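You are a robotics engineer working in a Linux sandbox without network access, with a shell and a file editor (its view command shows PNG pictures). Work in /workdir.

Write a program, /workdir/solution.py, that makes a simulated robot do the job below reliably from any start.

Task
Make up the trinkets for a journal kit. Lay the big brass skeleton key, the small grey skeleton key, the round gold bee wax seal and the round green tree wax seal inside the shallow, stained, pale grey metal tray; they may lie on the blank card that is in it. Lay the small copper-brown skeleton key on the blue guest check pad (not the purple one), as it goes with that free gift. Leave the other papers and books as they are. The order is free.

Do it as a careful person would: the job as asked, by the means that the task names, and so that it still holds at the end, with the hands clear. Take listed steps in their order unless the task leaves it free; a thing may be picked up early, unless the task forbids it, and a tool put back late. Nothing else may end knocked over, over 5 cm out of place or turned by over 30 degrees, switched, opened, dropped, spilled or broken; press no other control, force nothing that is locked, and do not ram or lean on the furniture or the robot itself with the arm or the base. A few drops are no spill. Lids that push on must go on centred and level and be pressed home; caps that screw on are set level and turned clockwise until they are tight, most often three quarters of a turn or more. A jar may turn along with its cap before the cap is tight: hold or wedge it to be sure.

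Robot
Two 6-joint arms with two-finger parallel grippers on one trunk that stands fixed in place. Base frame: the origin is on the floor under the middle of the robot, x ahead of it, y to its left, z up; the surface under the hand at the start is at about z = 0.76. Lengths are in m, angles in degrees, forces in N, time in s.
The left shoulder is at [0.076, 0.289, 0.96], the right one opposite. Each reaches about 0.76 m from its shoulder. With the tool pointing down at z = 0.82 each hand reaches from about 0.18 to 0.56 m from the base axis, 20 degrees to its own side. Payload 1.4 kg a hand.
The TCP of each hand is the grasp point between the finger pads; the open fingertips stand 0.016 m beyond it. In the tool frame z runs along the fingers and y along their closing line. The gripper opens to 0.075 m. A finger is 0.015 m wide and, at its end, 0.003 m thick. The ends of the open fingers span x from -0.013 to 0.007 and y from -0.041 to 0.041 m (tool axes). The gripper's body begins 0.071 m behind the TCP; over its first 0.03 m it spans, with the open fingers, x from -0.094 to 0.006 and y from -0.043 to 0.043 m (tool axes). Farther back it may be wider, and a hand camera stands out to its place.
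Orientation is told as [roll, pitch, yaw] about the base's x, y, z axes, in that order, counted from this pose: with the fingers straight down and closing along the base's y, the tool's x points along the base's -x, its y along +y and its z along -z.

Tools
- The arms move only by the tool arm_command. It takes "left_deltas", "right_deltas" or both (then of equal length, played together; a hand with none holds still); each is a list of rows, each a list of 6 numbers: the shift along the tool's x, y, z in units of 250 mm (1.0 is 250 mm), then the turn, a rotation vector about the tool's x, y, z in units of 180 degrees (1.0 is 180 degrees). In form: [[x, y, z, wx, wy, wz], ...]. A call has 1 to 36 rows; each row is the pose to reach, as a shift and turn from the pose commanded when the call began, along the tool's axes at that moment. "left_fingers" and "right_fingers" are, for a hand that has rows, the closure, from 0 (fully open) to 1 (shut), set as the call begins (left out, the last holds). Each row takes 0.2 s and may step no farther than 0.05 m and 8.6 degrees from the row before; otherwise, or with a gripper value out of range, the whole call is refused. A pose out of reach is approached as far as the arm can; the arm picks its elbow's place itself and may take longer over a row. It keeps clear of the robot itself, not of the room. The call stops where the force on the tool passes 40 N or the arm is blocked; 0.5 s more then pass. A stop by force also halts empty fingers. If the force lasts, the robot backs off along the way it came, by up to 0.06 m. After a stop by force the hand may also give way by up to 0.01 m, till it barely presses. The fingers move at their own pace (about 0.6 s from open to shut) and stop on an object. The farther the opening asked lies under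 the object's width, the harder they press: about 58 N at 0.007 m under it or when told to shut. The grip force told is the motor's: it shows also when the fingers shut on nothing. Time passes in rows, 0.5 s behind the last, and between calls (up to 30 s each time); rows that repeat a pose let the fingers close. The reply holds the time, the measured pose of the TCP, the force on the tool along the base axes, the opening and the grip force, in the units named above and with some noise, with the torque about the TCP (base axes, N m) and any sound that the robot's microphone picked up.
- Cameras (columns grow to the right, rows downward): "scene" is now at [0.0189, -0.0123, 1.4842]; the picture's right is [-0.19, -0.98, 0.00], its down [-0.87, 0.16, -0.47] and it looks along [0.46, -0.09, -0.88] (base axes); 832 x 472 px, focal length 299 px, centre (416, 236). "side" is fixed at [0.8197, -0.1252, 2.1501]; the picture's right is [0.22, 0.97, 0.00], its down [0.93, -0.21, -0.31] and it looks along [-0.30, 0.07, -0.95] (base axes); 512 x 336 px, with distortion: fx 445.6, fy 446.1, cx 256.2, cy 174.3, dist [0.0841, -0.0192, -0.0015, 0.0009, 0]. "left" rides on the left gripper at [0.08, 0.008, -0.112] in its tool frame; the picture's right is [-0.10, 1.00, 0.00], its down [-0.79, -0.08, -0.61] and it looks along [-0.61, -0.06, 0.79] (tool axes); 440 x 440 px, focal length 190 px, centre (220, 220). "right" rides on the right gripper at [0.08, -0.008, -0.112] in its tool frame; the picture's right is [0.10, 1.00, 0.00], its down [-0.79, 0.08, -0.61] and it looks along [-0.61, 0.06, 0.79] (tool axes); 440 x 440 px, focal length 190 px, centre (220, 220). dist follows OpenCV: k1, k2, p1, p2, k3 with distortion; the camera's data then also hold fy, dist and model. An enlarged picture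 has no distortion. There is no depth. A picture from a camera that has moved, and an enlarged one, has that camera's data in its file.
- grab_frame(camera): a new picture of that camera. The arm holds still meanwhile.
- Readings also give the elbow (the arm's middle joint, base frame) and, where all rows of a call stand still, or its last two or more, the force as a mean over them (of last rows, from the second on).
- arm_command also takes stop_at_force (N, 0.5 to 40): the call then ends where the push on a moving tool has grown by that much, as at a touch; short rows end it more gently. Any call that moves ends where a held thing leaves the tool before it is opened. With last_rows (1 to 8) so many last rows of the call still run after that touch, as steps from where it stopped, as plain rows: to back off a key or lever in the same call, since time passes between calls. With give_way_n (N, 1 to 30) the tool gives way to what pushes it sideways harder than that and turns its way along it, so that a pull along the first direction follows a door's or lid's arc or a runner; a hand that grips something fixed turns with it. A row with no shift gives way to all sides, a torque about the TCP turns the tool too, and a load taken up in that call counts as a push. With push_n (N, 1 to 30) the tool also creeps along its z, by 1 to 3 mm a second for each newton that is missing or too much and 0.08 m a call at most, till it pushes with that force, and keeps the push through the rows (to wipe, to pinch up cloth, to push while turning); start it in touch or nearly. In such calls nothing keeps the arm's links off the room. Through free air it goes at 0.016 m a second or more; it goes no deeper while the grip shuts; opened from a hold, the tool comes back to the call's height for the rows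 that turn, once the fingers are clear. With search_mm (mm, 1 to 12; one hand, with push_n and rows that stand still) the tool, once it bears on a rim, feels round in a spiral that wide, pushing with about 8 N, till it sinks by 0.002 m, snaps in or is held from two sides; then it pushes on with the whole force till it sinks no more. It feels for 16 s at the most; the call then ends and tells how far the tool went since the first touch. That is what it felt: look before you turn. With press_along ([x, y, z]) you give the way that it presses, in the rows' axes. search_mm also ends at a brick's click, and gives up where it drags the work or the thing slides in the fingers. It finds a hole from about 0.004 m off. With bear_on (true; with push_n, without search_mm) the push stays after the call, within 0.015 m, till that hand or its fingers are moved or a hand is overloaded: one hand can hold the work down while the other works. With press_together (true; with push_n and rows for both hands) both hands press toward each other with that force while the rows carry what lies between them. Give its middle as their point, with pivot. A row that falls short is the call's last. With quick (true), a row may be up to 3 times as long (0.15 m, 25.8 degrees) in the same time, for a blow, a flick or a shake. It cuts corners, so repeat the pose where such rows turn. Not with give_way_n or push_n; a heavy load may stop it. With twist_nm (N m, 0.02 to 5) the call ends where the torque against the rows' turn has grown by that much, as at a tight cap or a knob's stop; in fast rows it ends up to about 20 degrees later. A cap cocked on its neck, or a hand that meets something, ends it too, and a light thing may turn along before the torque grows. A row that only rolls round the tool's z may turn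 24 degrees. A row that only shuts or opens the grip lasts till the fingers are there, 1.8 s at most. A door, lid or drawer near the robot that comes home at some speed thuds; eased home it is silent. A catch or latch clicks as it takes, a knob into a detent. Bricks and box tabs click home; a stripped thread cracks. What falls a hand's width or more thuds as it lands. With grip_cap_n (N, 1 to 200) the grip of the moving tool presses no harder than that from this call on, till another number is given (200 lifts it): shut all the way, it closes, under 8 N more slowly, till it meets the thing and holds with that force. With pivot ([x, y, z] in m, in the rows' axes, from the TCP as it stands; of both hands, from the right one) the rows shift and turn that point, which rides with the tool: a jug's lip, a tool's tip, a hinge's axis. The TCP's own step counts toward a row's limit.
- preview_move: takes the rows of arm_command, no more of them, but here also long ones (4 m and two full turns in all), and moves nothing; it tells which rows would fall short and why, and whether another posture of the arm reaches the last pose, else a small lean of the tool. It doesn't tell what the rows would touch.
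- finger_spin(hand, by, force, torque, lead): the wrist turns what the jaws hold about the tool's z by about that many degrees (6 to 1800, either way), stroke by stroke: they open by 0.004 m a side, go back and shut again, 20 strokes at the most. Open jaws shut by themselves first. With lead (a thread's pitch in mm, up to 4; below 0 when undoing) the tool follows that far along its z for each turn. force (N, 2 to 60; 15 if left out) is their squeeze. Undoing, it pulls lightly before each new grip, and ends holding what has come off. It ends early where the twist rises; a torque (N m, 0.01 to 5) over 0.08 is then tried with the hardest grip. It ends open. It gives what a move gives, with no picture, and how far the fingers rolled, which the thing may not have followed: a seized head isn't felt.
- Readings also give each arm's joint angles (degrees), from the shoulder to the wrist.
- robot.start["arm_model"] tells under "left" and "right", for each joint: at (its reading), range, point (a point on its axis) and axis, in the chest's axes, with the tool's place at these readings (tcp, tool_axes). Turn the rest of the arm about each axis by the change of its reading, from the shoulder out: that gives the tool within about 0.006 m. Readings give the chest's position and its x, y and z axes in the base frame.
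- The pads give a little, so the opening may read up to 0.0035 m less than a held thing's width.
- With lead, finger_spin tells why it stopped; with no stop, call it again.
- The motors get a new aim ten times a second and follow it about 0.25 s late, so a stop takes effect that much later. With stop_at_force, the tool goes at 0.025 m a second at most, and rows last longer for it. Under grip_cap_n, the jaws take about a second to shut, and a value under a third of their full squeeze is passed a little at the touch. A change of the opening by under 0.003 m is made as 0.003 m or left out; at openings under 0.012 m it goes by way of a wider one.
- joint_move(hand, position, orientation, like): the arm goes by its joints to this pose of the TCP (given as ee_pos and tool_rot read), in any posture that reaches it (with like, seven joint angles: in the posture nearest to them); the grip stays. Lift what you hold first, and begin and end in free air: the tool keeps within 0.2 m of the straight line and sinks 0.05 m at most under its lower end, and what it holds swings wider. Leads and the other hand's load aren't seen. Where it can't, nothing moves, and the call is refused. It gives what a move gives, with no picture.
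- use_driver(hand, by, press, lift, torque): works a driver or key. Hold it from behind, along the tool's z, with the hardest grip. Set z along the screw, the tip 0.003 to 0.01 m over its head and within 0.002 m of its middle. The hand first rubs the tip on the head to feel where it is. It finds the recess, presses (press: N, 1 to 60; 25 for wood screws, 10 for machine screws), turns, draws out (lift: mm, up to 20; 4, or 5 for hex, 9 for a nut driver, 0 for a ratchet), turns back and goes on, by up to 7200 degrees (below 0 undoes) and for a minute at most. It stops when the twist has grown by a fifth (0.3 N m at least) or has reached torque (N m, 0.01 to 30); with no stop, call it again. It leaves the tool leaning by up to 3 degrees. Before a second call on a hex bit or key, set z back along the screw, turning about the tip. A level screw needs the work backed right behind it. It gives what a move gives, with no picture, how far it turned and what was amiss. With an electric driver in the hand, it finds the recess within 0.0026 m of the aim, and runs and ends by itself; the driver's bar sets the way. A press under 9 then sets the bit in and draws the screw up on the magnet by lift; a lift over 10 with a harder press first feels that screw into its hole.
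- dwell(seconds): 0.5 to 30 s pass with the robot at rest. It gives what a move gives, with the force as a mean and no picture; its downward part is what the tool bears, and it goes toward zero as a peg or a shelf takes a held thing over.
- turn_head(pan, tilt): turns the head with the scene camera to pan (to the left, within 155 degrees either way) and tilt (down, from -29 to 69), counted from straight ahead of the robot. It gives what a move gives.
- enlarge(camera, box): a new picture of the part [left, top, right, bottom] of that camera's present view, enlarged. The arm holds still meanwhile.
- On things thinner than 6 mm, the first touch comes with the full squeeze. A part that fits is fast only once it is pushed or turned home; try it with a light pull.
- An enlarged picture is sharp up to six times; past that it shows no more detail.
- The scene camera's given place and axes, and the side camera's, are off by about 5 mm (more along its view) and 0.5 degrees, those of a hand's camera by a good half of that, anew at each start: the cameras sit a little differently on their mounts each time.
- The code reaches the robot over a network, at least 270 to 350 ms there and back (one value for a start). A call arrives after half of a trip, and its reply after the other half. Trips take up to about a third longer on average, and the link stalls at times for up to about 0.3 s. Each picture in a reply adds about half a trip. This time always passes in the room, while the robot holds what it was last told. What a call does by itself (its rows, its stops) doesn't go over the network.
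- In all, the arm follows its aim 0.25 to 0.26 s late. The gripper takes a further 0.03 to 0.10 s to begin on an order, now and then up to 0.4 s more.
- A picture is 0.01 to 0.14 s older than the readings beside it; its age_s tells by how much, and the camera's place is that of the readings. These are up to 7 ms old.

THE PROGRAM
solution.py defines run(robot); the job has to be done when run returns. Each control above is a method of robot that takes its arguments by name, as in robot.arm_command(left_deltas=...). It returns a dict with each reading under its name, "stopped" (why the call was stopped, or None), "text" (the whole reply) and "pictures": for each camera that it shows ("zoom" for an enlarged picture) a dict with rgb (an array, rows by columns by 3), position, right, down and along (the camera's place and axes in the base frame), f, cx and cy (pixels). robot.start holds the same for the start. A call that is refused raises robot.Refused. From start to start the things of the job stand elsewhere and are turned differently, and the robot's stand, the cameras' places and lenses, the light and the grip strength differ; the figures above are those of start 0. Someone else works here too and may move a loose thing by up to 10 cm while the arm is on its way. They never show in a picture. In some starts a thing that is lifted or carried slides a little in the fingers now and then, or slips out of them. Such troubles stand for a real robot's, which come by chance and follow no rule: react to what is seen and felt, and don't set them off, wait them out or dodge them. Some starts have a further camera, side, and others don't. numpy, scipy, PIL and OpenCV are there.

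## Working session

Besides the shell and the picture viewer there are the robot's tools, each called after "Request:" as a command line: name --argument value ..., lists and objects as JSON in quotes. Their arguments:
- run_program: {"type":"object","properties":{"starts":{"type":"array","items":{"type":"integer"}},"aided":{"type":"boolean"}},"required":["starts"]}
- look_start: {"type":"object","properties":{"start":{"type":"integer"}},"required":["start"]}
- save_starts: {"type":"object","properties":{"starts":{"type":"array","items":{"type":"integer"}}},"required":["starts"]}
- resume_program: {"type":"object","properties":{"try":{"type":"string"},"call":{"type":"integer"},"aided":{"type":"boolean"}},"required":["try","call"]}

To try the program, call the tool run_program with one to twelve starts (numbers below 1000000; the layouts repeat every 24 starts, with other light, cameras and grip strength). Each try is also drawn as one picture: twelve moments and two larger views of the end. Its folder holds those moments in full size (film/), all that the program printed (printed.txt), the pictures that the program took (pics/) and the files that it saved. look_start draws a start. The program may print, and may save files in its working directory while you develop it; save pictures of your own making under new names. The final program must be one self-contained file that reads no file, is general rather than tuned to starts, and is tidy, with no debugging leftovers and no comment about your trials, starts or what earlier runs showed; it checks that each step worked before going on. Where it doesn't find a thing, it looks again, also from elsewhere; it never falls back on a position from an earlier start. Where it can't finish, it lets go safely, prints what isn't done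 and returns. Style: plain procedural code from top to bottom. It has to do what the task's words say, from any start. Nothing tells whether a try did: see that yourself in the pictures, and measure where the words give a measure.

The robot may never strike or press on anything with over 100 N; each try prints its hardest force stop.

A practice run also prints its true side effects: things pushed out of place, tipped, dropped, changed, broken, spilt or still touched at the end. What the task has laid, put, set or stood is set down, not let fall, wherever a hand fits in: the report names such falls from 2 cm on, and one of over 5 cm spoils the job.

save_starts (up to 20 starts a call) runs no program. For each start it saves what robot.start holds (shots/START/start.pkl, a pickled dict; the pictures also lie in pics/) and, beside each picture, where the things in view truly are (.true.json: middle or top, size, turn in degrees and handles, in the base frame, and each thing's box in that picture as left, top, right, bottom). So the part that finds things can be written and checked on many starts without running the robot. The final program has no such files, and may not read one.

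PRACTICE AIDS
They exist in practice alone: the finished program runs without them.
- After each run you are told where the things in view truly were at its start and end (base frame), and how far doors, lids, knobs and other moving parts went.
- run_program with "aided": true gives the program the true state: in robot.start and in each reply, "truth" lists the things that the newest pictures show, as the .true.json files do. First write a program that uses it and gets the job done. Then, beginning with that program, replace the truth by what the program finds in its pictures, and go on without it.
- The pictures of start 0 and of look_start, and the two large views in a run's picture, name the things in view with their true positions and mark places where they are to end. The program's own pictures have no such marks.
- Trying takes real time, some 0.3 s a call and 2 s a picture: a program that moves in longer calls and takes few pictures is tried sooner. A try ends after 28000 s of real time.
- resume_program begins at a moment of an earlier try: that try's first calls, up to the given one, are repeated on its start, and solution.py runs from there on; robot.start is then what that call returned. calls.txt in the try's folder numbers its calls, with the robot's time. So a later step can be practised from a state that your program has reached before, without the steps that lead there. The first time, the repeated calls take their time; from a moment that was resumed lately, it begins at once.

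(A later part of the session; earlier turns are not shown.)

View /tmp/m0.png

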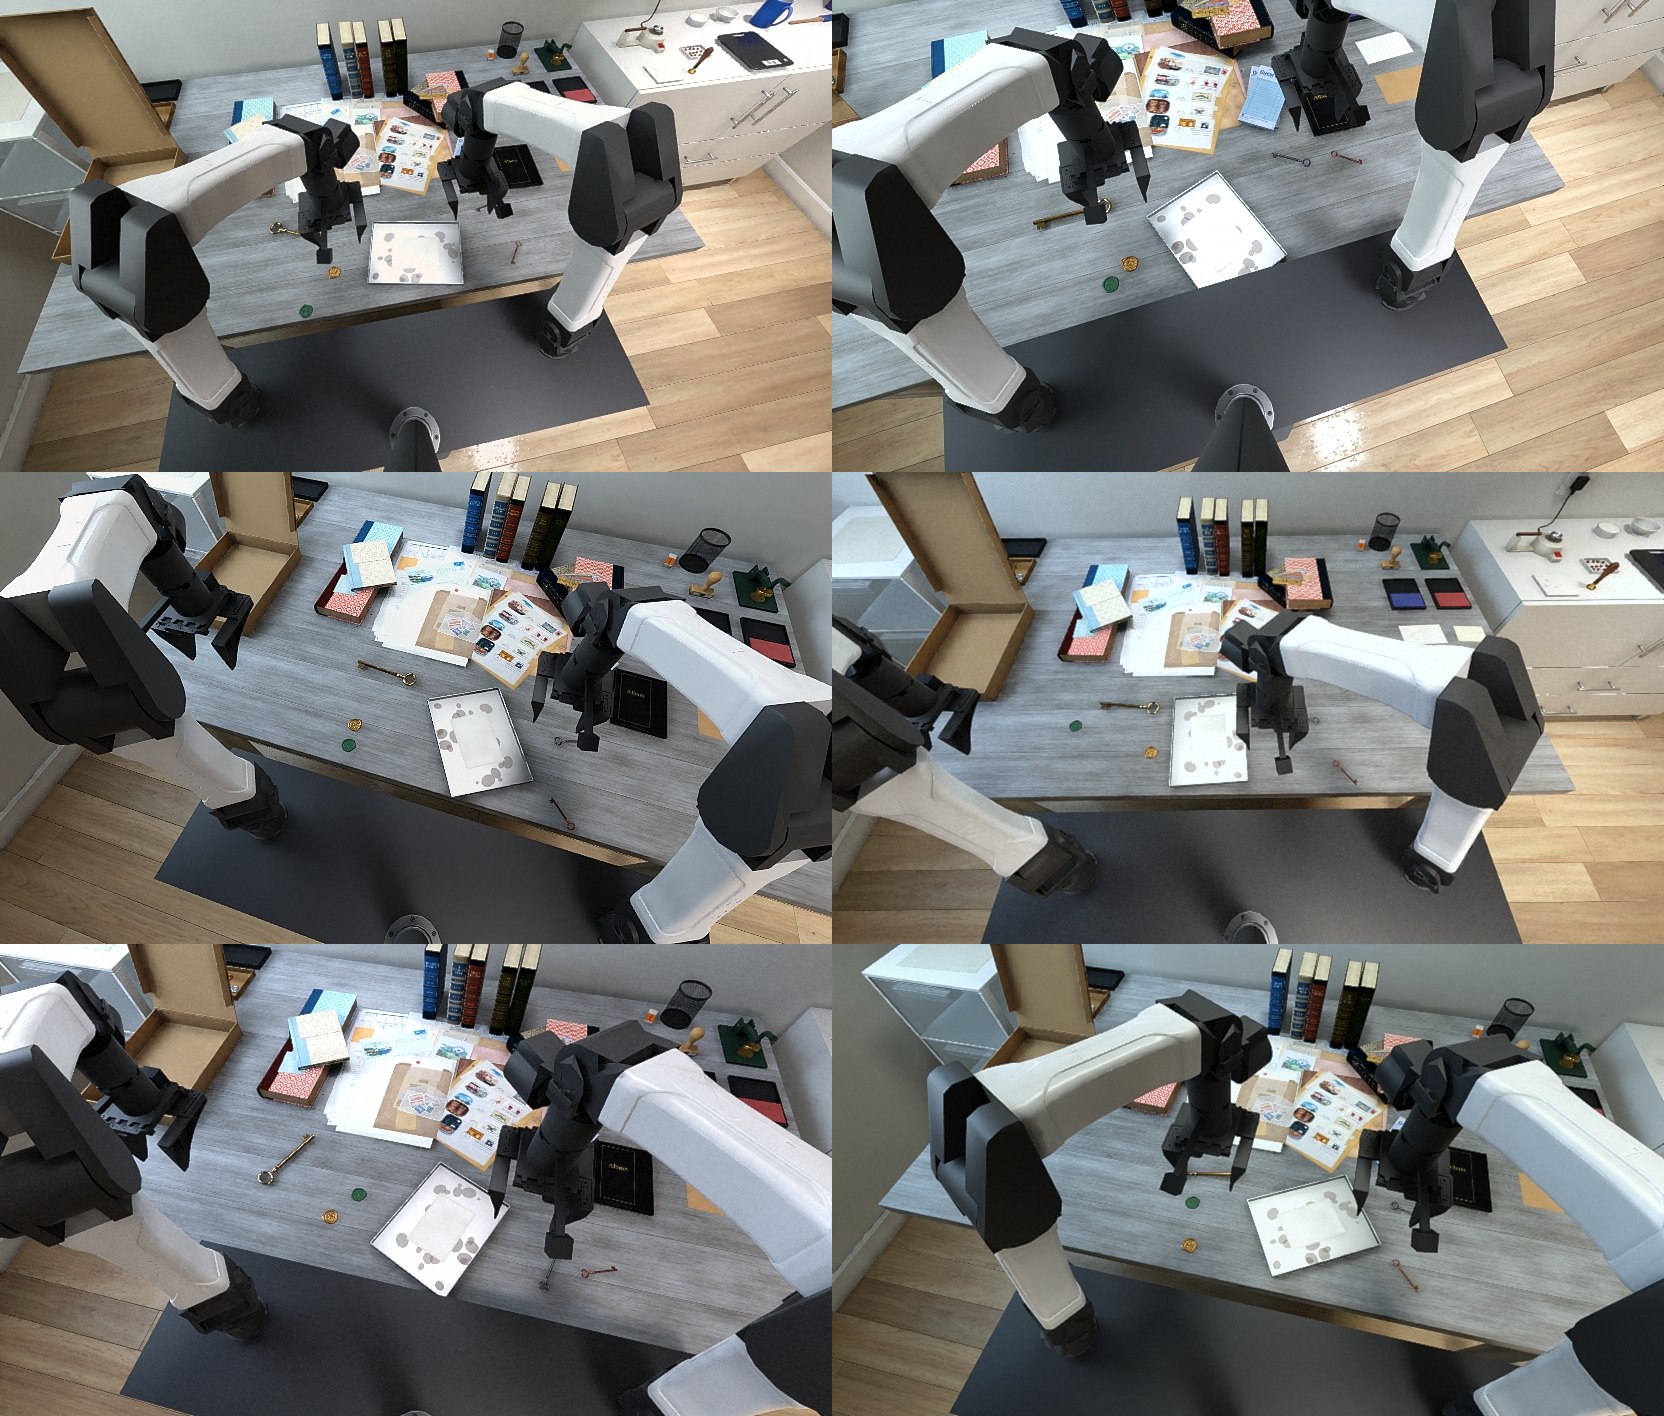

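View /tmp/m1.png

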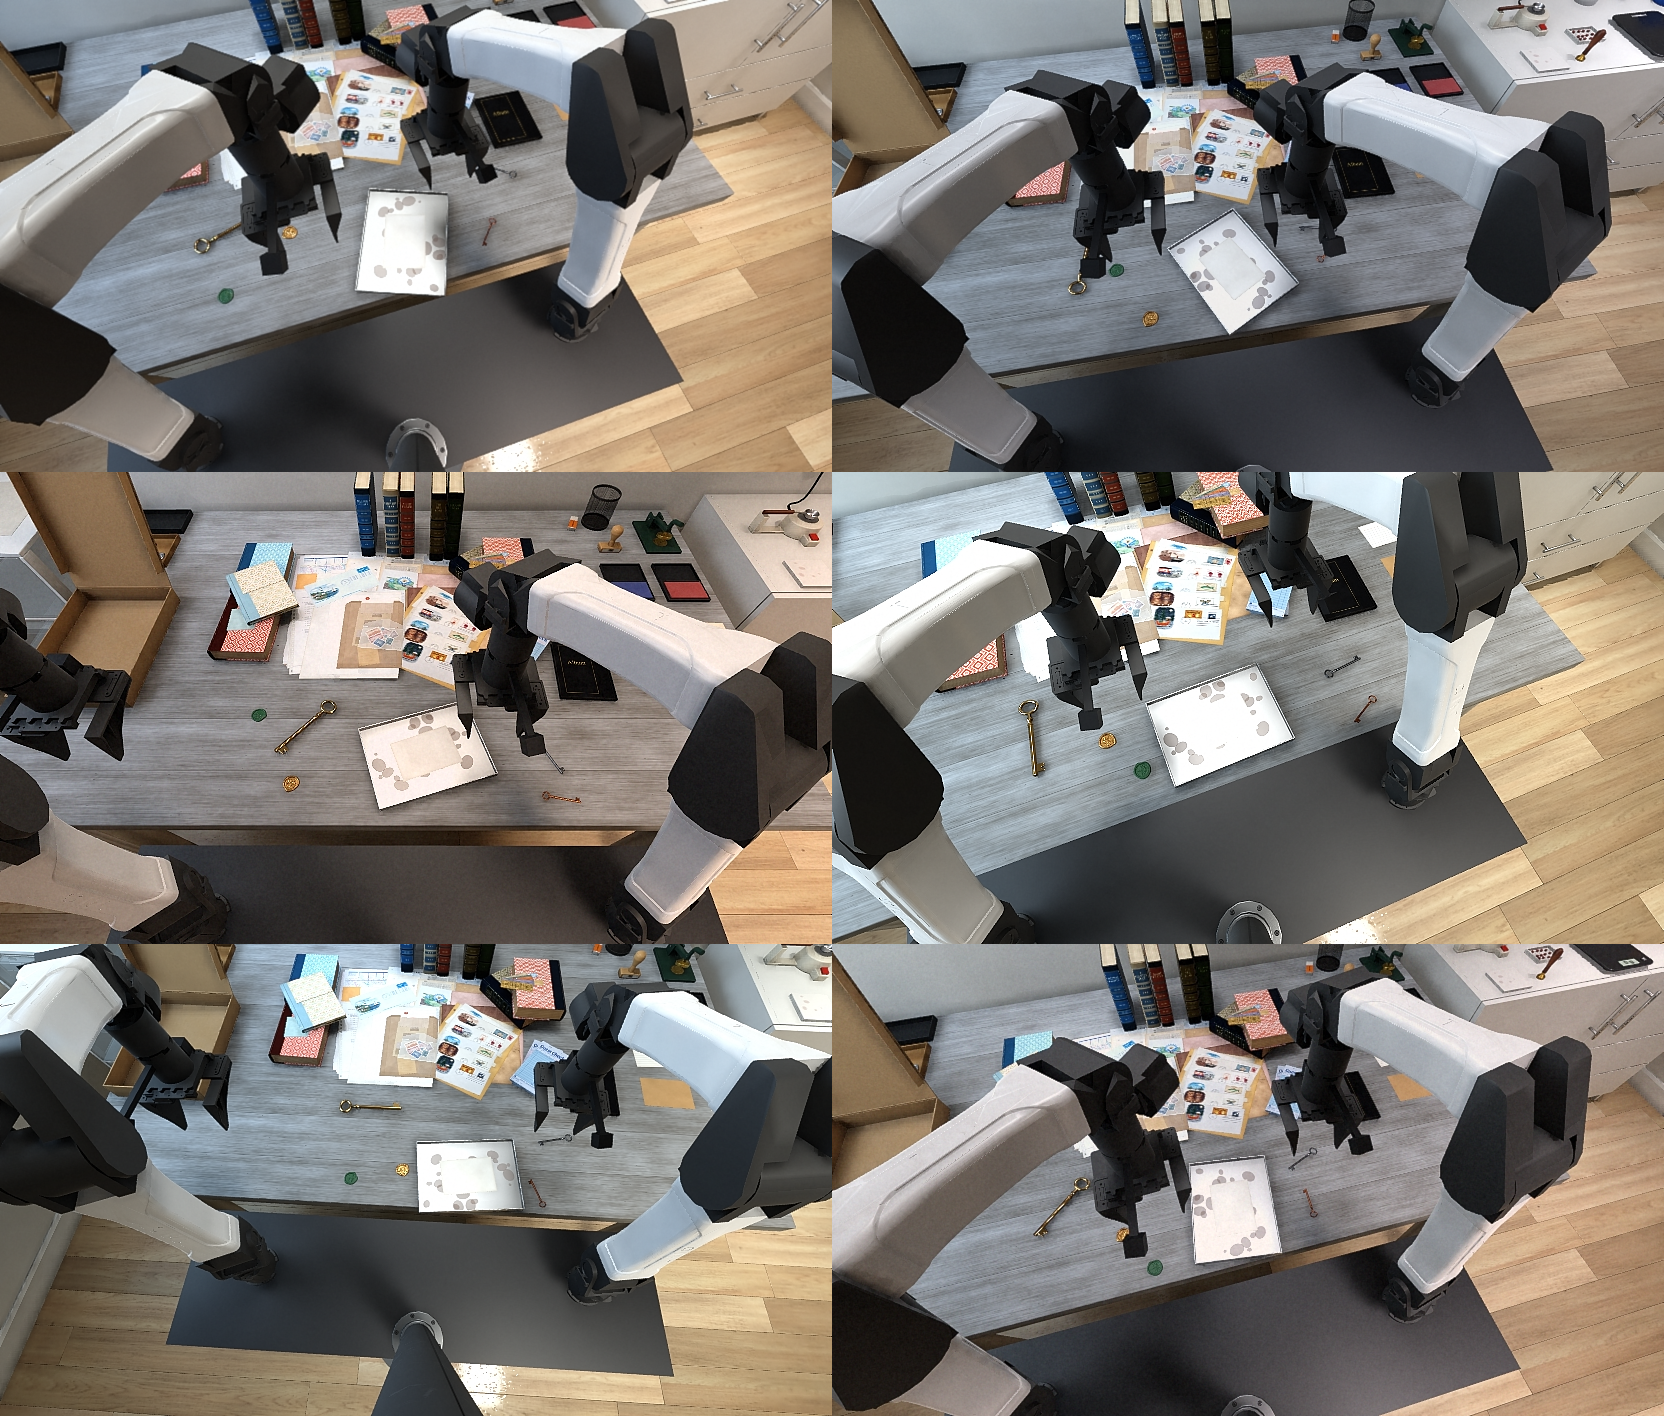

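```bash
mkdir -p /workdir/dev; cd /workdir; cat > solution.py <<'EOF'
import numpy as np, pickle, time
from scipy.spatial.transform import Rotation as Rot
R0=np.diag([-1.,1,-1])
def rot(rpy): return Rot.from_euler('xyz',rpy,degrees=True).as_matrix()@R0
LOG=[]
def log(tag,r):
    LOG.append((tag,r)); return r
def rows(p0,Ra,p1,Rb,step=0.04,astep=8,hold=0):
    d=Ra.T@(p1-p0); w=Rot.from_matrix(Ra.T@Rb).as_rotvec(degrees=True)
    n=int(max(1,np.ceil(np.linalg.norm(d)/step),np.ceil(np.linalg.norm(w)/astep)))
    out=[list(d*k/n/0.25)+list(w*k/n/180) for k in range(1,n+1)]
    return out+[out[-1]]*hold
def run(robot):
    s=robot.start
    cmd={h:(np.array(s[h+'_ee_pos']),rot(s[h+'_tool_rot'])) for h in('left','right')}
    def go(h,p,rpy,step=0.04,hold=1,**k):
        p=np.array(p,float);R=rot(rpy)
        r=robot.arm_command(**{h+'_deltas':rows(*cmd[h],p,R,step=step,hold=hold)},**k)
        cmd[h]=(p,R)
        print('GO',h,p,rpy,k,'->',r[h+'_ee_pos'],r[h+'_tool_rot'],r[h+'_force'],r['stopped'],r['time_s'],list(r.get('pictures',{})))
        return log('go',r)
    r=go('left',[0.22,0.45,1.0],[0,0,0]); print(r['text'])
    r=go('right',[0.22,-0.5,1.0],[0,0,0])
    r=log('head',robot.turn_head(pan=0,tilt=60)); print(r['text'])
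    r=log('scene',robot.grab_frame(camera='scene')); print(r['text'])
    for b in ([216,100,616,400],[216,180,416,330],[400,180,600,330],[460,120,600,230]):
        r=log('zoom',robot.enlarge(camera='scene',box=b)); print(r['text'], r['pictures']['zoom']['rgb'].shape)
    T={t['name']+str(t.get('size',[0])[0]):t for t in s['truth']}
    print(list(T))
    r=go('left',[0.329,0.142,0.90],[0,0,0])
    r=go('left',[0.329,0.142,0.83],[0,0,0],left_fingers=0.4)
    r=log('zoom',robot.enlarge(camera='left',box=[120,100,320,300])); print(r['text'], r['pictures']['zoom']['rgb'].shape)
    r=go('left',[0.329,0.142,0.80],[0,0,0])
    r=log('zoom',robot.enlarge(camera='left',box=[120,100,320,300]))
    r=log('zoom',robot.enlarge(camera='scene',box=[280,180,420,320]))
    r=go('left',[0.329,0.142,0.76],[0,0,0],step=0.004,stop_at_force=5); print(r['text'])
    r=log('zoom',robot.enlarge(camera='left',box=[120,100,320,300]))
    r=log('zoom',robot.enlarge(camera='scene',box=[280,180,420,320]))
    r=robot.arm_command(left_deltas=[[0]*6]*5,left_fingers=1.0); log('go',r); print(r['text'])
    r=robot.arm_command(left_deltas=[[0,0,-0.04*k,0,0,0] for k in range(1,6)]); log('go',r); print(r['text'])
    r=log('zoom',robot.enlarge(camera='left',box=[120,100,320,300]))
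    pickle.dump(LOG,open('log.pkl','wb'))
EOF
```

```text
(no output)
```

Request:
run_program --starts '[0]' --aided true

```text
start 0: the program ran to its end; ended at 27 s after 20 calls; force stops 0; side effects: wax seal bee is still touched; picture: runs/002_start0/film.png
truly, at the start (base frame, m): brass skeleton key middle [0.461, 0.235, 0.765], turned 64.0 degrees; dyeing tray top [0.345, -0.075, 0.762], turned -101.0 degrees; bee wax seal middle [0.329, 0.142, 0.762], turned -9.0 degrees; tree wax seal middle [0.241, 0.215, 0.762], turned 167.0 degrees; small skeleton key middle [0.455, -0.312, 0.763], turned -77.0 degrees; small skeleton key middle [0.297, -0.335, 0.762], turned -36.0 degrees; guest check pad middle [0.63, -0.297, 0.771], turned -126.0 degrees; dyeing tray middle [0.345, -0.075, 0.767], turned -101.0 degrees; blank dyeing card middle [0.345, -0.075, 0.762], turned -98.0 degrees; sleigh envelope middle [0.604, -0.074, 0.765], turned -113.0 degrees; top check of the blue pad middle [0.625, -0.294, 0.774], turned to -0.0 degrees (shut 0.0, open 170.0); manila tag card middle [0.624, 0.066, 0.767], turned -80.0 degrees; top check of the purple pad middle [0.633, -0.293, 0.767], turned to -0.0 degrees (shut 0.0, open 170.0); grey receipt card middle [0.624, 0.013, 0.768], turned -92.0 degrees; guest check pad middle [0.638, -0.295, 0.764], turned -115.0 degrees; black album cover middle [0.576, -0.431, 0.771], turned to -0.0 degrees (shut 0.0, open 178.0)
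truly, at the end (base frame, m): brass skeleton key middle [0.461, 0.235, 0.765], turned 64.0 degrees; dyeing tray top [0.345, -0.075, 0.762], turned -101.0 degrees; bee wax seal middle [0.326, 0.143, 0.806], turned -9.0 degrees; tree wax seal middle [0.241, 0.215, 0.762], turned 167.0 degrees; small skeleton key middle [0.455, -0.312, 0.763], turned -77.0 degrees; small skeleton key middle [0.297, -0.335, 0.762], turned -36.0 degrees; guest check pad middle [0.63, -0.297, 0.771], turned -126.0 degrees; dyeing tray middle [0.345, -0.075, 0.767], turned -101.0 degrees; blank dyeing card middle [0.345, -0.075, 0.762], turned -98.0 degrees; manila tag card middle [0.624, 0.066, 0.767], turned -80.0 degrees; grey receipt card middle [0.624, 0.013, 0.768], turned -92.0 degrees; postage stamp middle [0.656, 0.041, 0.77], turned -125.0 degrees; sleigh envelope middle [0.604, -0.074, 0.765], turned -113.0 degrees; postage stamp middle [0.661, 0.018, 0.771], turned -111.0 degrees; postage stamp middle [0.671, 0.05, 0.77], turned -63.0 degrees; vellum stamp envelope middle [0.673, 0.035, 0.771], turned -97.0 degrees
truly, parts that move: top check of the blue pad turns from 0 (shut) to 170 (open) degrees: -0 at the start, -0 to -0 on the way, -0 at the end; top check of the purple pad turns from 0 (shut) to 170 (open) degrees: -0 at the start, -0 to -0 on the way, -0 at the end; black album cover turns from 0 (shut) to 178 (open) degrees: -0 at the start, -0 to -0 on the way, -0 at the end
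 0.0]
left_force: [-0.7, -0.4, -0.7]
left_ft_torque: [-0.02, 0.03, -0.01]
left_finger_gap: 0.045
left_finger_force: 0.0
left_joint angles: [27.0, 32.4, 0.0, 112.5, 34.7, 89.4, 27.0]
left_elbow: [0.2039, 0.2269, 1.1831]
right_ee_pos: [0.2187, -0.5014, 1.0004]
right_tool_rot: [-0.7, 0.0, -0.1]
right_force: [0.7, 0.6, 0.4]
right_ft_torque: [-0.04, 0.0, 0.03]
right_finger_gap: 0.0751
right_finger_force: 0.1
right_joint angles: [-44.6, 2.6, 0.0, 97.3, 79.6, 90.5, -44.4]
right_elbow: [0.0831, -0.3221, 1.2241]
left joints allow a turn about the tool's z of: [150.0, -90.0]
chest position: [0.0, -0.0002, 0.9599]
chest axes: [[1.0, 0.0, 0.0], [0.0, 1.0, 0.0], [0.0, 0.0, 1.0]]
head pan, tilt: [0.1, 59.9]
stopped in row 10 (left hand): the force on the tool changed by as much as was asked; the commanded pose now lies on the row's line, as far along as the tool got
time_s: 24.3
left_ee_pos: [0.3297, 0.1378, 0.777]
left_tool_rot: [-0.7, -0.1, -0.1]
left_force: [-1.4, 0.8, 0.8]
left_mean force: [-1.69, 0.66, 0.72]
left_ft_torque: [0.0, 0.0, 0.01]
left_finger_gap: 0.0301
left_finger_force: 57.7
left_joint angles: [27.0, 32.4, 0.0, 112.5, 34.7, 89.4, 27.0]
left_elbow: [0.2039, 0.2269, 1.1831]
right_ee_pos: [0.2187, -0.5014, 1.0004]
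right_tool_rot: [-0.7, 0.0, -0.1]
right_force: [0.7, 0.1, 0.0]
right_mean force: [0.16, -0.03, 0.09]
right_ft_torque: [0.0, -0.02, 0.01]
right_finger_gap: 0.0751
right_finger_force: 0.0
right_joint angles: [-44.6, 2.6, 0.0, 97.3, 79.6, 90.5, -44.5]
right_elbow: [0.0831, -0.3221, 1.2241]
left joints allow a turn about the tool's z of: [150.0, -90.0]
chest position: [0.0, -0.0002, 0.9599]
chest axes: [[1.0, 0.0, 0.0], [0.0, 1.0, 0.0], [0.0, 0.0, 1.0]]
head pan, tilt: [0.1, 59.9]
time_s: 26.2
left_ee_pos: [0.3273, 0.1395, 0.8218]
left_tool_rot: [-0.3, 0.7, -0.1]
left_force: [0.2, -0.3, -2.6]
left_ft_torque: [-0.01, -0.07, 0.02]
left_finger_gap: 0.0301
left_finger_force: 57.9
left_joint angles: [27.0, 26.7, 0.0, 109.3, 44.5, 89.4, 26.9]
left_elbow: [0.184, 0.2368, 1.1961]
right_ee_pos: [0.2187, -0.5014, 1.0004]
right_tool_rot: [-0.7, 0.0, -0.1]
right_force: [-0.2, 0.1, 0.5]
right_ft_torque: [-0.04, 0.0, -0.03]
right_finger_gap: 0.0751
right_finger_force: 0.1
right_joint angles: [-44.6, 2.6, 0.0, 97.3, 79.6, 90.5, -44.5]
right_elbow: [0.0831, -0.3221, 1.2241]
left joints allow a turn about the tool's z of: [150.0, -90.0]
chest position: [0.0, -0.0002, 0.9599]
chest axes: [[1.0, 0.0, 0.0], [0.0, 1.0, 0.0], [0.0, 0.0, 1.0]]
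head pan, tilt: [0.1, 59.9]
```

```bash
cd /workdir; ls -R runs/002_start0 | head -120; grep -E "^GO|^\[|enlarg" runs/002_start0/printed.txt; head -80 runs/002_start0/printed.txt; cat runs/002_start0/calls.txt | cut -c1-200
```

```text
runs/002_start0:
calls.txt
film
film.png
log.pkl
pics
printed.txt
solution.py

runs/002_start0/film:
00_0s.png
01_6s.png
02_6s.png
03_8s.png
04_8s.png
05_13s.png
06_13s.png
07_21s.png
08_21s.png
09_26s.png
10_26s.png
11_27s.png

runs/002_start0/pics:
000_left.json
000_left.png
000_right.json
000_right.png
000_scene.json
000_scene.png
000_side.json
000_side.png
005_scene.json
005_scene.png
006_zoom.json
006_zoom.png
007_zoom.json
007_zoom.png
008_zoom.json
008_zoom.png
009_zoom.json
009_zoom.png
013_zoom.json
013_zoom.png
015_zoom.json
015_zoom.png
016_zoom.json
016_zoom.png
019_zoom.json
019_zoom.png
020_zoom.json
020_zoom.png
024_zoom.json
024_zoom.png
GO left [0.22 0.45 1.  ] [0, 0, 0] {} -> [0.2195, 0.449, 0.9979] [0.5, 0.0, 0.1] [-2.0, -2.0, -2.3] None 3.0 []
GO right [ 0.22 -0.5   1.  ] [0, 0, 0] {} -> [0.2181, -0.5008, 1.0] [-0.5, 0.1, -0.2] [-3.1, 2.4, -1.8] None 5.9 []
['brass skeleton key0.163', 'dyeing tray0.236', 'bee wax seal0.032', 'tree wax seal0.033', 'small skeleton key0.09', 'small skeleton key0.075', 'guest check pad0.085', 'dyeing tray0.24', 'blank dyeing card0.127', 'sleigh envelope0.163', 'top check of the blue pad0', 'manila tag card0.048', 'top check of the purple pad0', 'grey receipt card0.038', 'black album cover0']
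GO left [0.329 0.142 0.9  ] [0, 0, 0] {} -> [0.3243, 0.1413, 0.9026] [-0.5, 0.1, -0.2] [-3.5, 3.3, -1.0] None 13.4 []
GO left [0.329 0.142 0.83 ] [0, 0, 0] {'left_fingers': 0.4} -> [0.3303, 0.1377, 0.8362] [-0.7, -0.3, -0.2] [0.3, -0.6, 1.5] None 14.9 []
GO left [0.329 0.142 0.8  ] [0, 0, 0] {} -> [0.3294, 0.1388, 0.8059] [-0.7, -0.2, -0.1] [1.8, -1.4, 1.1] None 16.8 []
GO left [0.329 0.142 0.76 ] [0, 0, 0] {'stop_at_force': 5} -> [0.3299, 0.138, 0.7771] [-0.7, -0.1, 0.0] [-0.7, -0.4, -0.7] stopped in row 10 (left hand): the force on the tool changed by as much as was asked; the commanded pose now lies on the row's line, as far along as the tool got 20.9 []
GO left [0.22 0.45 1.  ] [0, 0, 0] {} -> [0.2195, 0.449, 0.9979] [0.5, 0.0, 0.1] [-2.0, -2.0, -2.3] None 3.0 []
time_s: 3.0
left_ee_pos: [0.2195, 0.449, 0.9979]
left_tool_rot: [0.5, 0.0, 0.1]
left_force: [-2.0, -2.0, -2.3]
left_ft_torque: [0.08, -0.02, 0.05]
left_finger_gap: 0.0751
left_finger_force: 0.0
left_joint angles: [-36.0, -4.5, 0.0, 104.8, 79.4, 90.4, -36.0]
left_elbow: [0.059, 0.3, 1.223]
right_ee_pos: [0.3424, -0.1992, 0.9307]
right_tool_rot: [-0.1, -0.6, 0.0]
right_force: [0.2, -0.1, -0.3]
right_ft_torque: [0.01, 0.02, -0.02]
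right_finger_gap: 0.0751
right_finger_force: 0.1
right_joint angles: [17.2, 15.5, 0.0, 98.0, 65.9, 90.3, 17.3]
right_elbow: [0.1461, -0.2731, 1.2139]
left joints allow a turn about the tool's z of: [80.0, -170.0]
chest position: [0.0, -0.0002, 0.9599]
chest axes: [[1.0, 0.0, 0.0], [0.0, 1.0, 0.0], [0.0, 0.0, 1.0]]
head pan, tilt: [-10.8, 61.9]
GO right [ 0.22 -0.5   1.  ] [0, 0, 0] {} -> [0.2181, -0.5008, 1.0] [-0.5, 0.1, -0.2] [-3.1, 2.4, -1.8] None 5.9 []
time_s: 7.5
left_ee_pos: [0.2198, 0.449, 0.998]
left_tool_rot: [0.4, -0.1, 0.1]
left_force: [-1.3, -2.2, -0.8]
left_ft_torque: [0.08, -0.04, 0.06]
left_finger_gap: 0.0751
left_finger_force: 0.0
left_joint angles: [-36.0, -4.5, 0.0, 104.7, 79.4, 90.3, -36.0]
left_elbow: [0.0599, 0.2999, 1.2232]
right_ee_pos: [0.2182, -0.5009, 1.0001]
right_tool_rot: [-0.5, 0.0, -0.2]
right_force: [-1.6, 3.1, -2.0]
right_ft_torque: [-0.08, -0.02, 0.01]
right_finger_gap: 0.0751
right_finger_force: 0.0
right_joint angles: [-44.6, 2.6, 0.0, 97.4, 79.7, 90.4, -44.5]
right_elbow: [0.0831, -0.3221, 1.2241]
chest position: [0.0, -0.0002, 0.9599]
chest axes: [[1.0, 0.0, 0.0], [0.0, 1.0, 0.0], [0.0, 0.0, 1.0]]
head pan, tilt: [0.1, 59.9]
taken
1.57 times; it has an f, cx and cy of its own (472, 832, 3)
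3.15 times; it has an f, cx and cy of its own (472, 832, 3)
3.15 times; it has an f, cx and cy of its own (472, 832, 3)
4.29 times; it has an f, cx and cy of its own (472, 832, 3)
['brass skeleton key0.163', 'dyeing tray0.236', 'bee wax seal0.032', 'tree wax seal0.033', 'small skeleton key0.09', 'small skeleton key0.075', 'guest check pad0.085', 'dyeing tray0.24', 'blank dyeing card0.127', 'sleigh envelope0.163', 'top check of the blue pad0', 'manila tag card0.048', 'top check of the purple pad0', 'grey receipt card0.038', 'black album cover0']
GO left [0.329 0.142 0.9  ] [0, 0, 0] {} -> [0.3243, 0.1413, 0.9026] [-0.5, 0.1, -0.2] [-3.5, 3.3, -1.0] None 13.4 []
GO left [0.329 0.142 0.83 ] [0, 0, 0] {'left_fingers': 0.4} -> [0.3303, 0.1377, 0.8362] [-0.7, -0.3, -0.2] [0.3, -0.6, 1.5] None 14.9 []
2.20 times; it has an f, cx and cy of its own (440, 440, 3)
GO left [0.329 0.142 0.8  ] [0, 0, 0] {} -> [0.3294, 0.1388, 0.8059] [-0.7, -0.2, -0.1] [1.8, -1.4, 1.1] None 16.8 []
GO left [0.329 0.142 0.76 ] [0, 0, 0] {'stop_at_force': 5} -> [0.3299, 0.138, 0.7771] [-0.7, -0.1, 0.0] [-0.7, -0.4, -0.7] stopped in row 10 (left hand): the force on the tool changed by as much as was asked; the commanded pose now lies on the row's line, as far along as the tool got 20.9 []
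time_s: 20.9
left_ee_pos: [0.3299, 0.138, 0.7771]
left_tool_rot: [-0.7, -0.1, 0.0]
left_force: [-0.7, -0.4, -0.7]
left_ft_torque: [-0.02, 0.03, -0.01]
left_finger_gap: 0.045
left_finger_force: 0.0
left_joint angles: [27.0, 32.4, 0.0, 112.5, 34.7, 89.4, 27.0]
left_elbow: [0.2039, 0.2269, 1.1831]
right_ee_pos: [0.2187, -0.5014, 1.0004]
right_tool_rot: [-0.7, 0.0, -0.1]
right_force: [0.7, 0.6, 0.4]
right_ft_torque: [-0.04, 0.0, 0.03]
right_finger_gap: 0.0751
right_finger_force: 0.1
right_joint angles: [-44.6, 2.6, 0.0, 97.3, 79.6, 90.5, -44.4]
right_elbow: [0.0831, -0.3221, 1.2241]
left joints allow a turn about the tool's z of: [150.0, -90.0]
chest position: [0.0, -0.0002, 0.9599]
chest axes: [[1.0, 0.0, 0.0], [0.0, 1.0, 0.0], [0.0, 0.0, 1.0]]
head pan, tilt: [0.1, 59.9]
stopped in row 10 (left hand): the force on the tool changed by as much as was asked; the commanded pose now lies on the row's line, as far along as the tool got
time_s: 24.3
left_ee_pos: [0.3297, 0.1378, 0.777]
left_tool_rot: [-0.7, -0.1, -0.1]
left_force: [-1.4, 0.8, 0.8]
1 3.0 s arm_command
2 5.9 s arm_command
3 7.5 s turn_head
4 7.9 s grab_frame
5 8.5 s enlarge
6 9.1 s enlarge
7 9.7 s enlarge
8 10.3 s enlarge
9 13.4 s arm_command
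10 14.9 s arm_command
11 15.2 s enlarge
12 16.8 s arm_command
13 17.2 s enlarge
14 17.8 s enlarge
15 20.9 s arm_command
16 21.4 s enlarge
17 22.0 s enlarge
18 24.3 s arm_command
19 26.2 s arm_command
20 26.6 s enlarge
```

View /workdir/runs/002_start0/film.png

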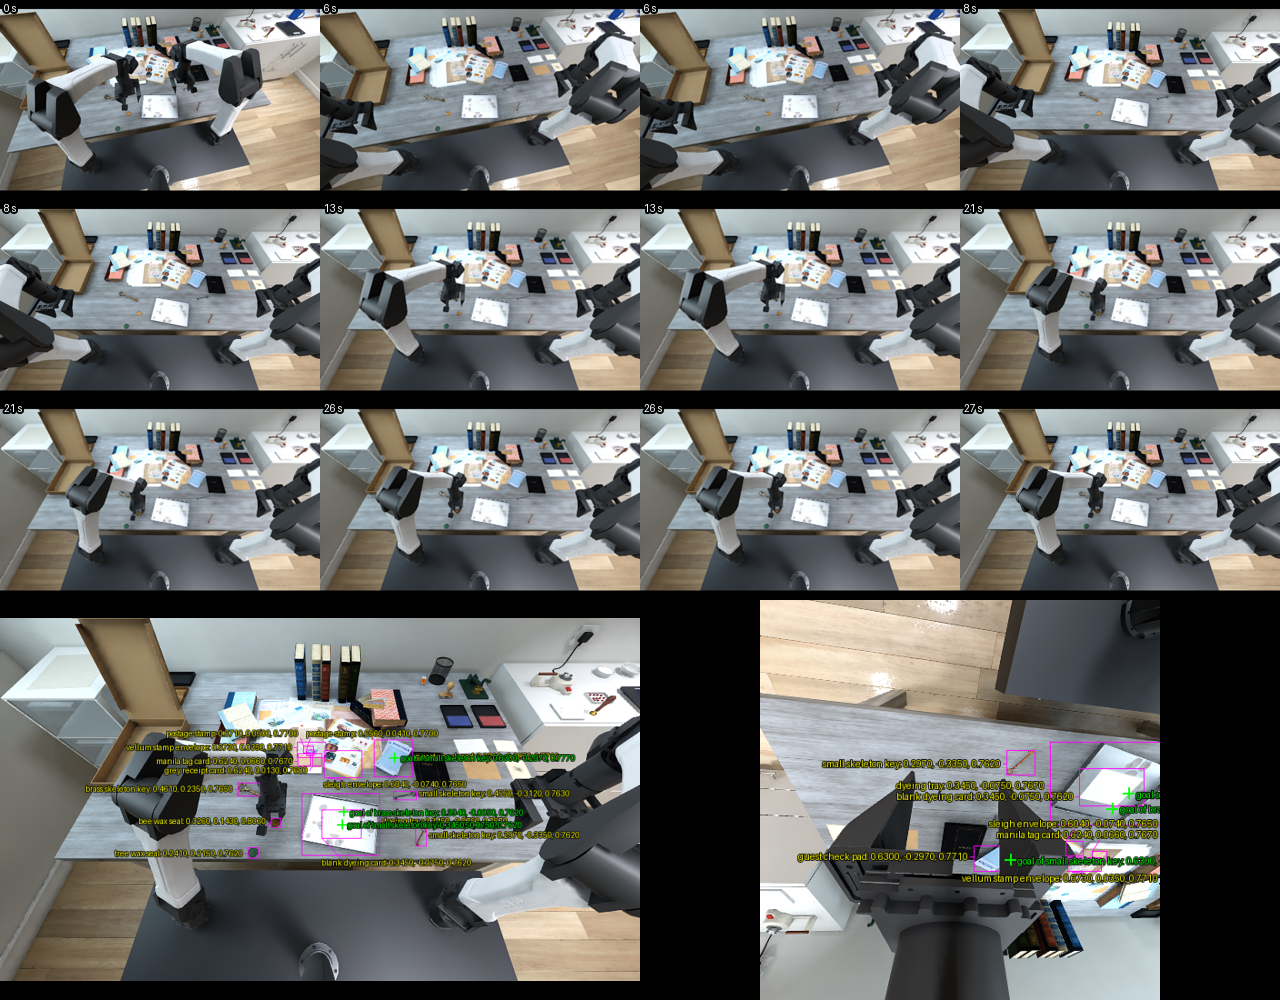

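```bash
cd /workdir/runs/002_start0/pics; python3 -c "
import cv2,numpy as np
r=lambda n:cv2.imread(f'{n:03d}_zoom.png')
cv2.imwrite('/tmp/a.png',np.vstack([np.hstack([r(6),r(7)]),np.hstack([r(8),r(9)])]))
a=np.hstack([r(13),r(15),r(19),r(24)]);b=np.hstack([r(16),r(20)]);b=np.pad(b,((0,0),(0,a.shape[1]-b.shape[1]),(0,0)))
cv2.imwrite('/tmp/b.png',np.vstack([a,b]))
"; cat 006_zoom.json 013_zoom.json
```

```text
{"position": [0.0225, 0.0002, 1.4865], "right": [0.0017, -1.0, 0.0], "down": [-0.8655, -0.0014, -0.501], "along": [0.501, 0.0008, -0.8655], "f": 469.9, "cx": 416.0, "cy": 214.0, "age_s": 0.022}{"position": [0.2493, 0.1472, 0.9479], "right": [0.1013, 0.9948, -0.0144], "down": [0.7833, -0.0709, 0.6176], "along": [0.6133, -0.0738, -0.7864], "f": 418.0, "cx": 220.0, "cy": 264.0, "age_s": 0.048}
```

View /tmp/a.png

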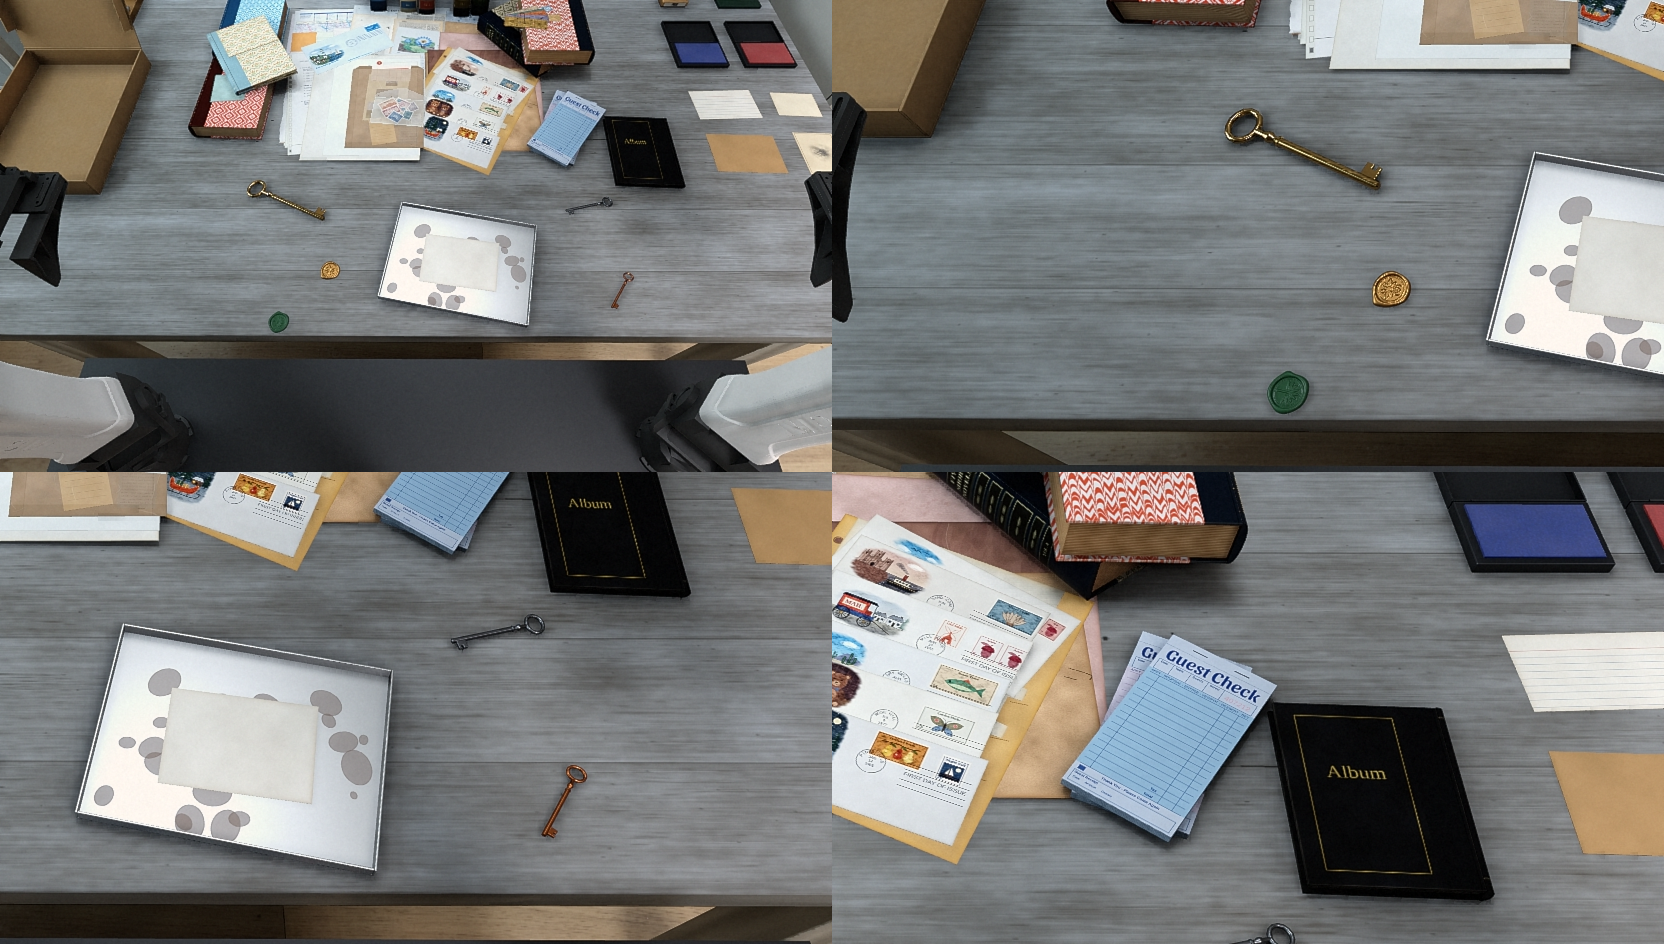

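View /tmp/b.png

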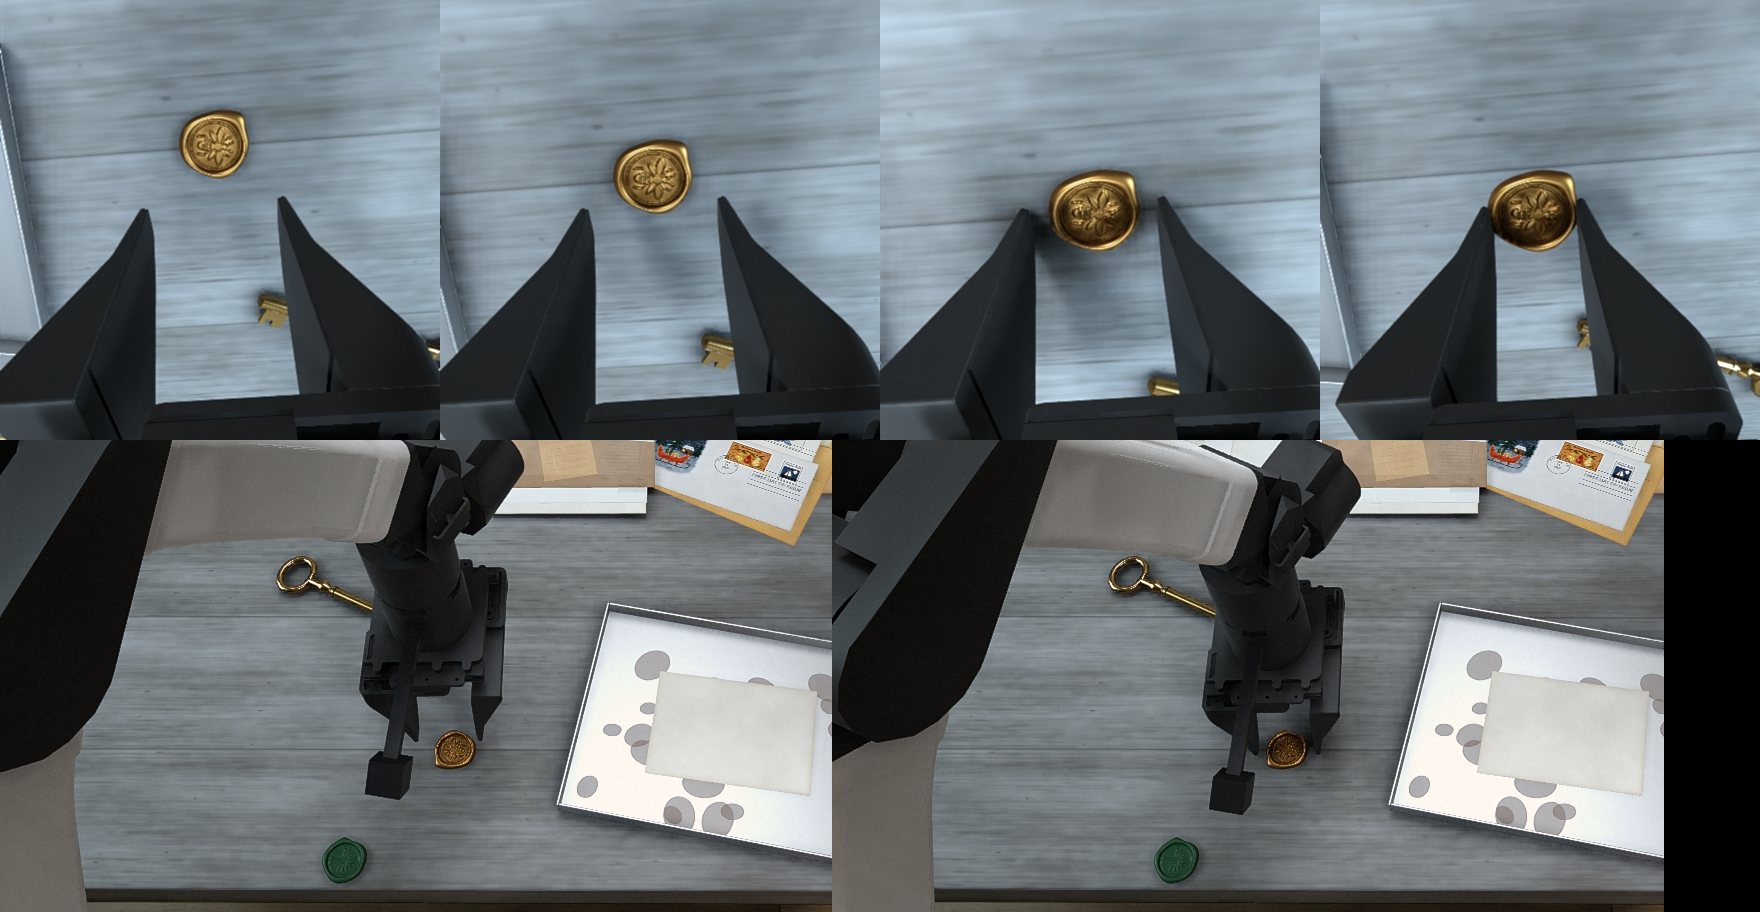

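```bash
cd /workdir; cat > dev/base.py <<'EOF'
import numpy as np, pickle, time
from scipy.spatial.transform import Rotation as Rot
R0=np.diag([-1.,1,-1])
def rot(rpy): return Rot.from_euler('xyz',rpy,degrees=True).as_matrix()@R0
LOG=[]
def log(tag,r,**k):
    r=dict(r); r.update(k); LOG.append((tag,r)); return r
def rows(p0,Ra,p1,Rb,step=0.04,astep=8,hold=0):
    d=Ra.T@(p1-p0); w=Rot.from_matrix(Ra.T@Rb).as_rotvec(degrees=True)
    n=int(max(1,np.ceil(np.linalg.norm(d)/step),np.ceil(np.linalg.norm(w)/astep)))
    out=[list(d*k/n/0.25)+list(w*k/n/180) for k in range(1,n+1)]
    return out+[out[-1]]*hold
def tool(yaw,pitch=0): return rot([0,0,yaw])@Rot.from_euler('y',pitch,degrees=True).as_matrix()
EOF
cat dev/base.py > solution.py; cat >> solution.py <<'EOF'
def run(robot):
    s=log('start',robot.start)
    cmd={h:(np.array(s[h+'_ee_pos']),rot(s[h+'_tool_rot'])) for h in('left','right')}
    def go(h,p,R,step=0.04,hold=1,**k):
        p=np.array(p,float)
        r=robot.arm_command(**{h+'_deltas':rows(*cmd[h],p,R,step=step,hold=hold)},**k)
        cmd[h]=(p,R)
        print('GO',h,p,k,'->',r[h+'_ee_pos'],r[h+'_tool_rot'],r[h+'_force'],r['stopped'],r['time_s'],r[h+'_joint angles'])
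        return log('go',r,hand=h,cmd=cmd[h])
    def shot(h):
        log('hand',robot.grab_frame(camera=h),hand=h,cmd=cmd[h])
    r=go('left',[0.14,0.55,1.0],tool(60))
    r=go('right',[0.14,-0.55,1.0],tool(-60))
    r=log('head',robot.turn_head(pan=0,tilt=60))
    r=log('scene',robot.grab_frame(camera='scene'))
    c=r['pictures']['scene']
    def px(p):
        d=np.array(p)-c['position']; return np.array([d@c['right'],d@c['down']])/(d@c['along'])*c['f']+[c['cx'],c['cy']]
    for x0,x1,y0,y1 in ((0.17,0.75,-0.65,0.65),(0.17,0.6,0.05,0.65),(0.17,0.6,-0.3,0.3),(0.17,0.6,-0.65,-0.05),(0.45,0.8,-0.55,0.0)):
        P=np.array([px([x,y,0.76]) for x in(x0,x1) for y in(y0,y1)])
        b=[int(v) for v in [*P.min(0),*P.max(0)]]
        r=log('zoom',robot.enlarge(camera='scene',box=b)); print(b,r['text'])
    for h,sg in(('left',1),('right',-1)):
        go(h,[0.3,0.25*sg,0.93],tool(0))
        for f in (0,0.4,0.8,1.0):
            go(h,[0.3,0.25*sg,0.93],tool(0),hold=5,**{h+'_fingers':f})
            log('fing',robot.enlarge(camera=h,box=[140,130,300,290]),hand=h)
        first=True
        for x,y,yaw,pitch in((0.3,0.25,0,0),(0.45,0.25,0,0),(0.45,0.25,80,0),(0.45,0.25,-80,0),(0.3,0.15,-80,0),(0.3,0.15,40,0),(0.35,-0.05,-45,0),(0.35,-0.05,30,0),(0.4,0.3,0,-20)):
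            go(h,[x,y*sg,0.88],tool(yaw*sg,pitch),**{h+'_fingers':0.4})
            if first: shot(h)
            go(h,[x,y*sg,0.83],tool(yaw*sg,pitch)); shot(h); first=False
        go(h,[0.35,0.12*sg,0.95],Rot.from_euler('y',-45,degrees=True).as_matrix()@tool(-90*sg),**{h+'_fingers':0.0})
        p=px([0.35,0.12*sg,0.98])
        log('prof',robot.enlarge(camera='scene',box=[int(p[0]-80),int(p[1]-50),int(p[0]+80),int(p[1]+50)]),hand=h)
        go(h,[0.3,0.3*sg,0.97],tool(0))
        go(h,[0.14,0.55*sg,1.0],tool(60*sg))
    pickle.dump(LOG,open('log.pkl','wb'))
EOF
```

```text
(no output)
```

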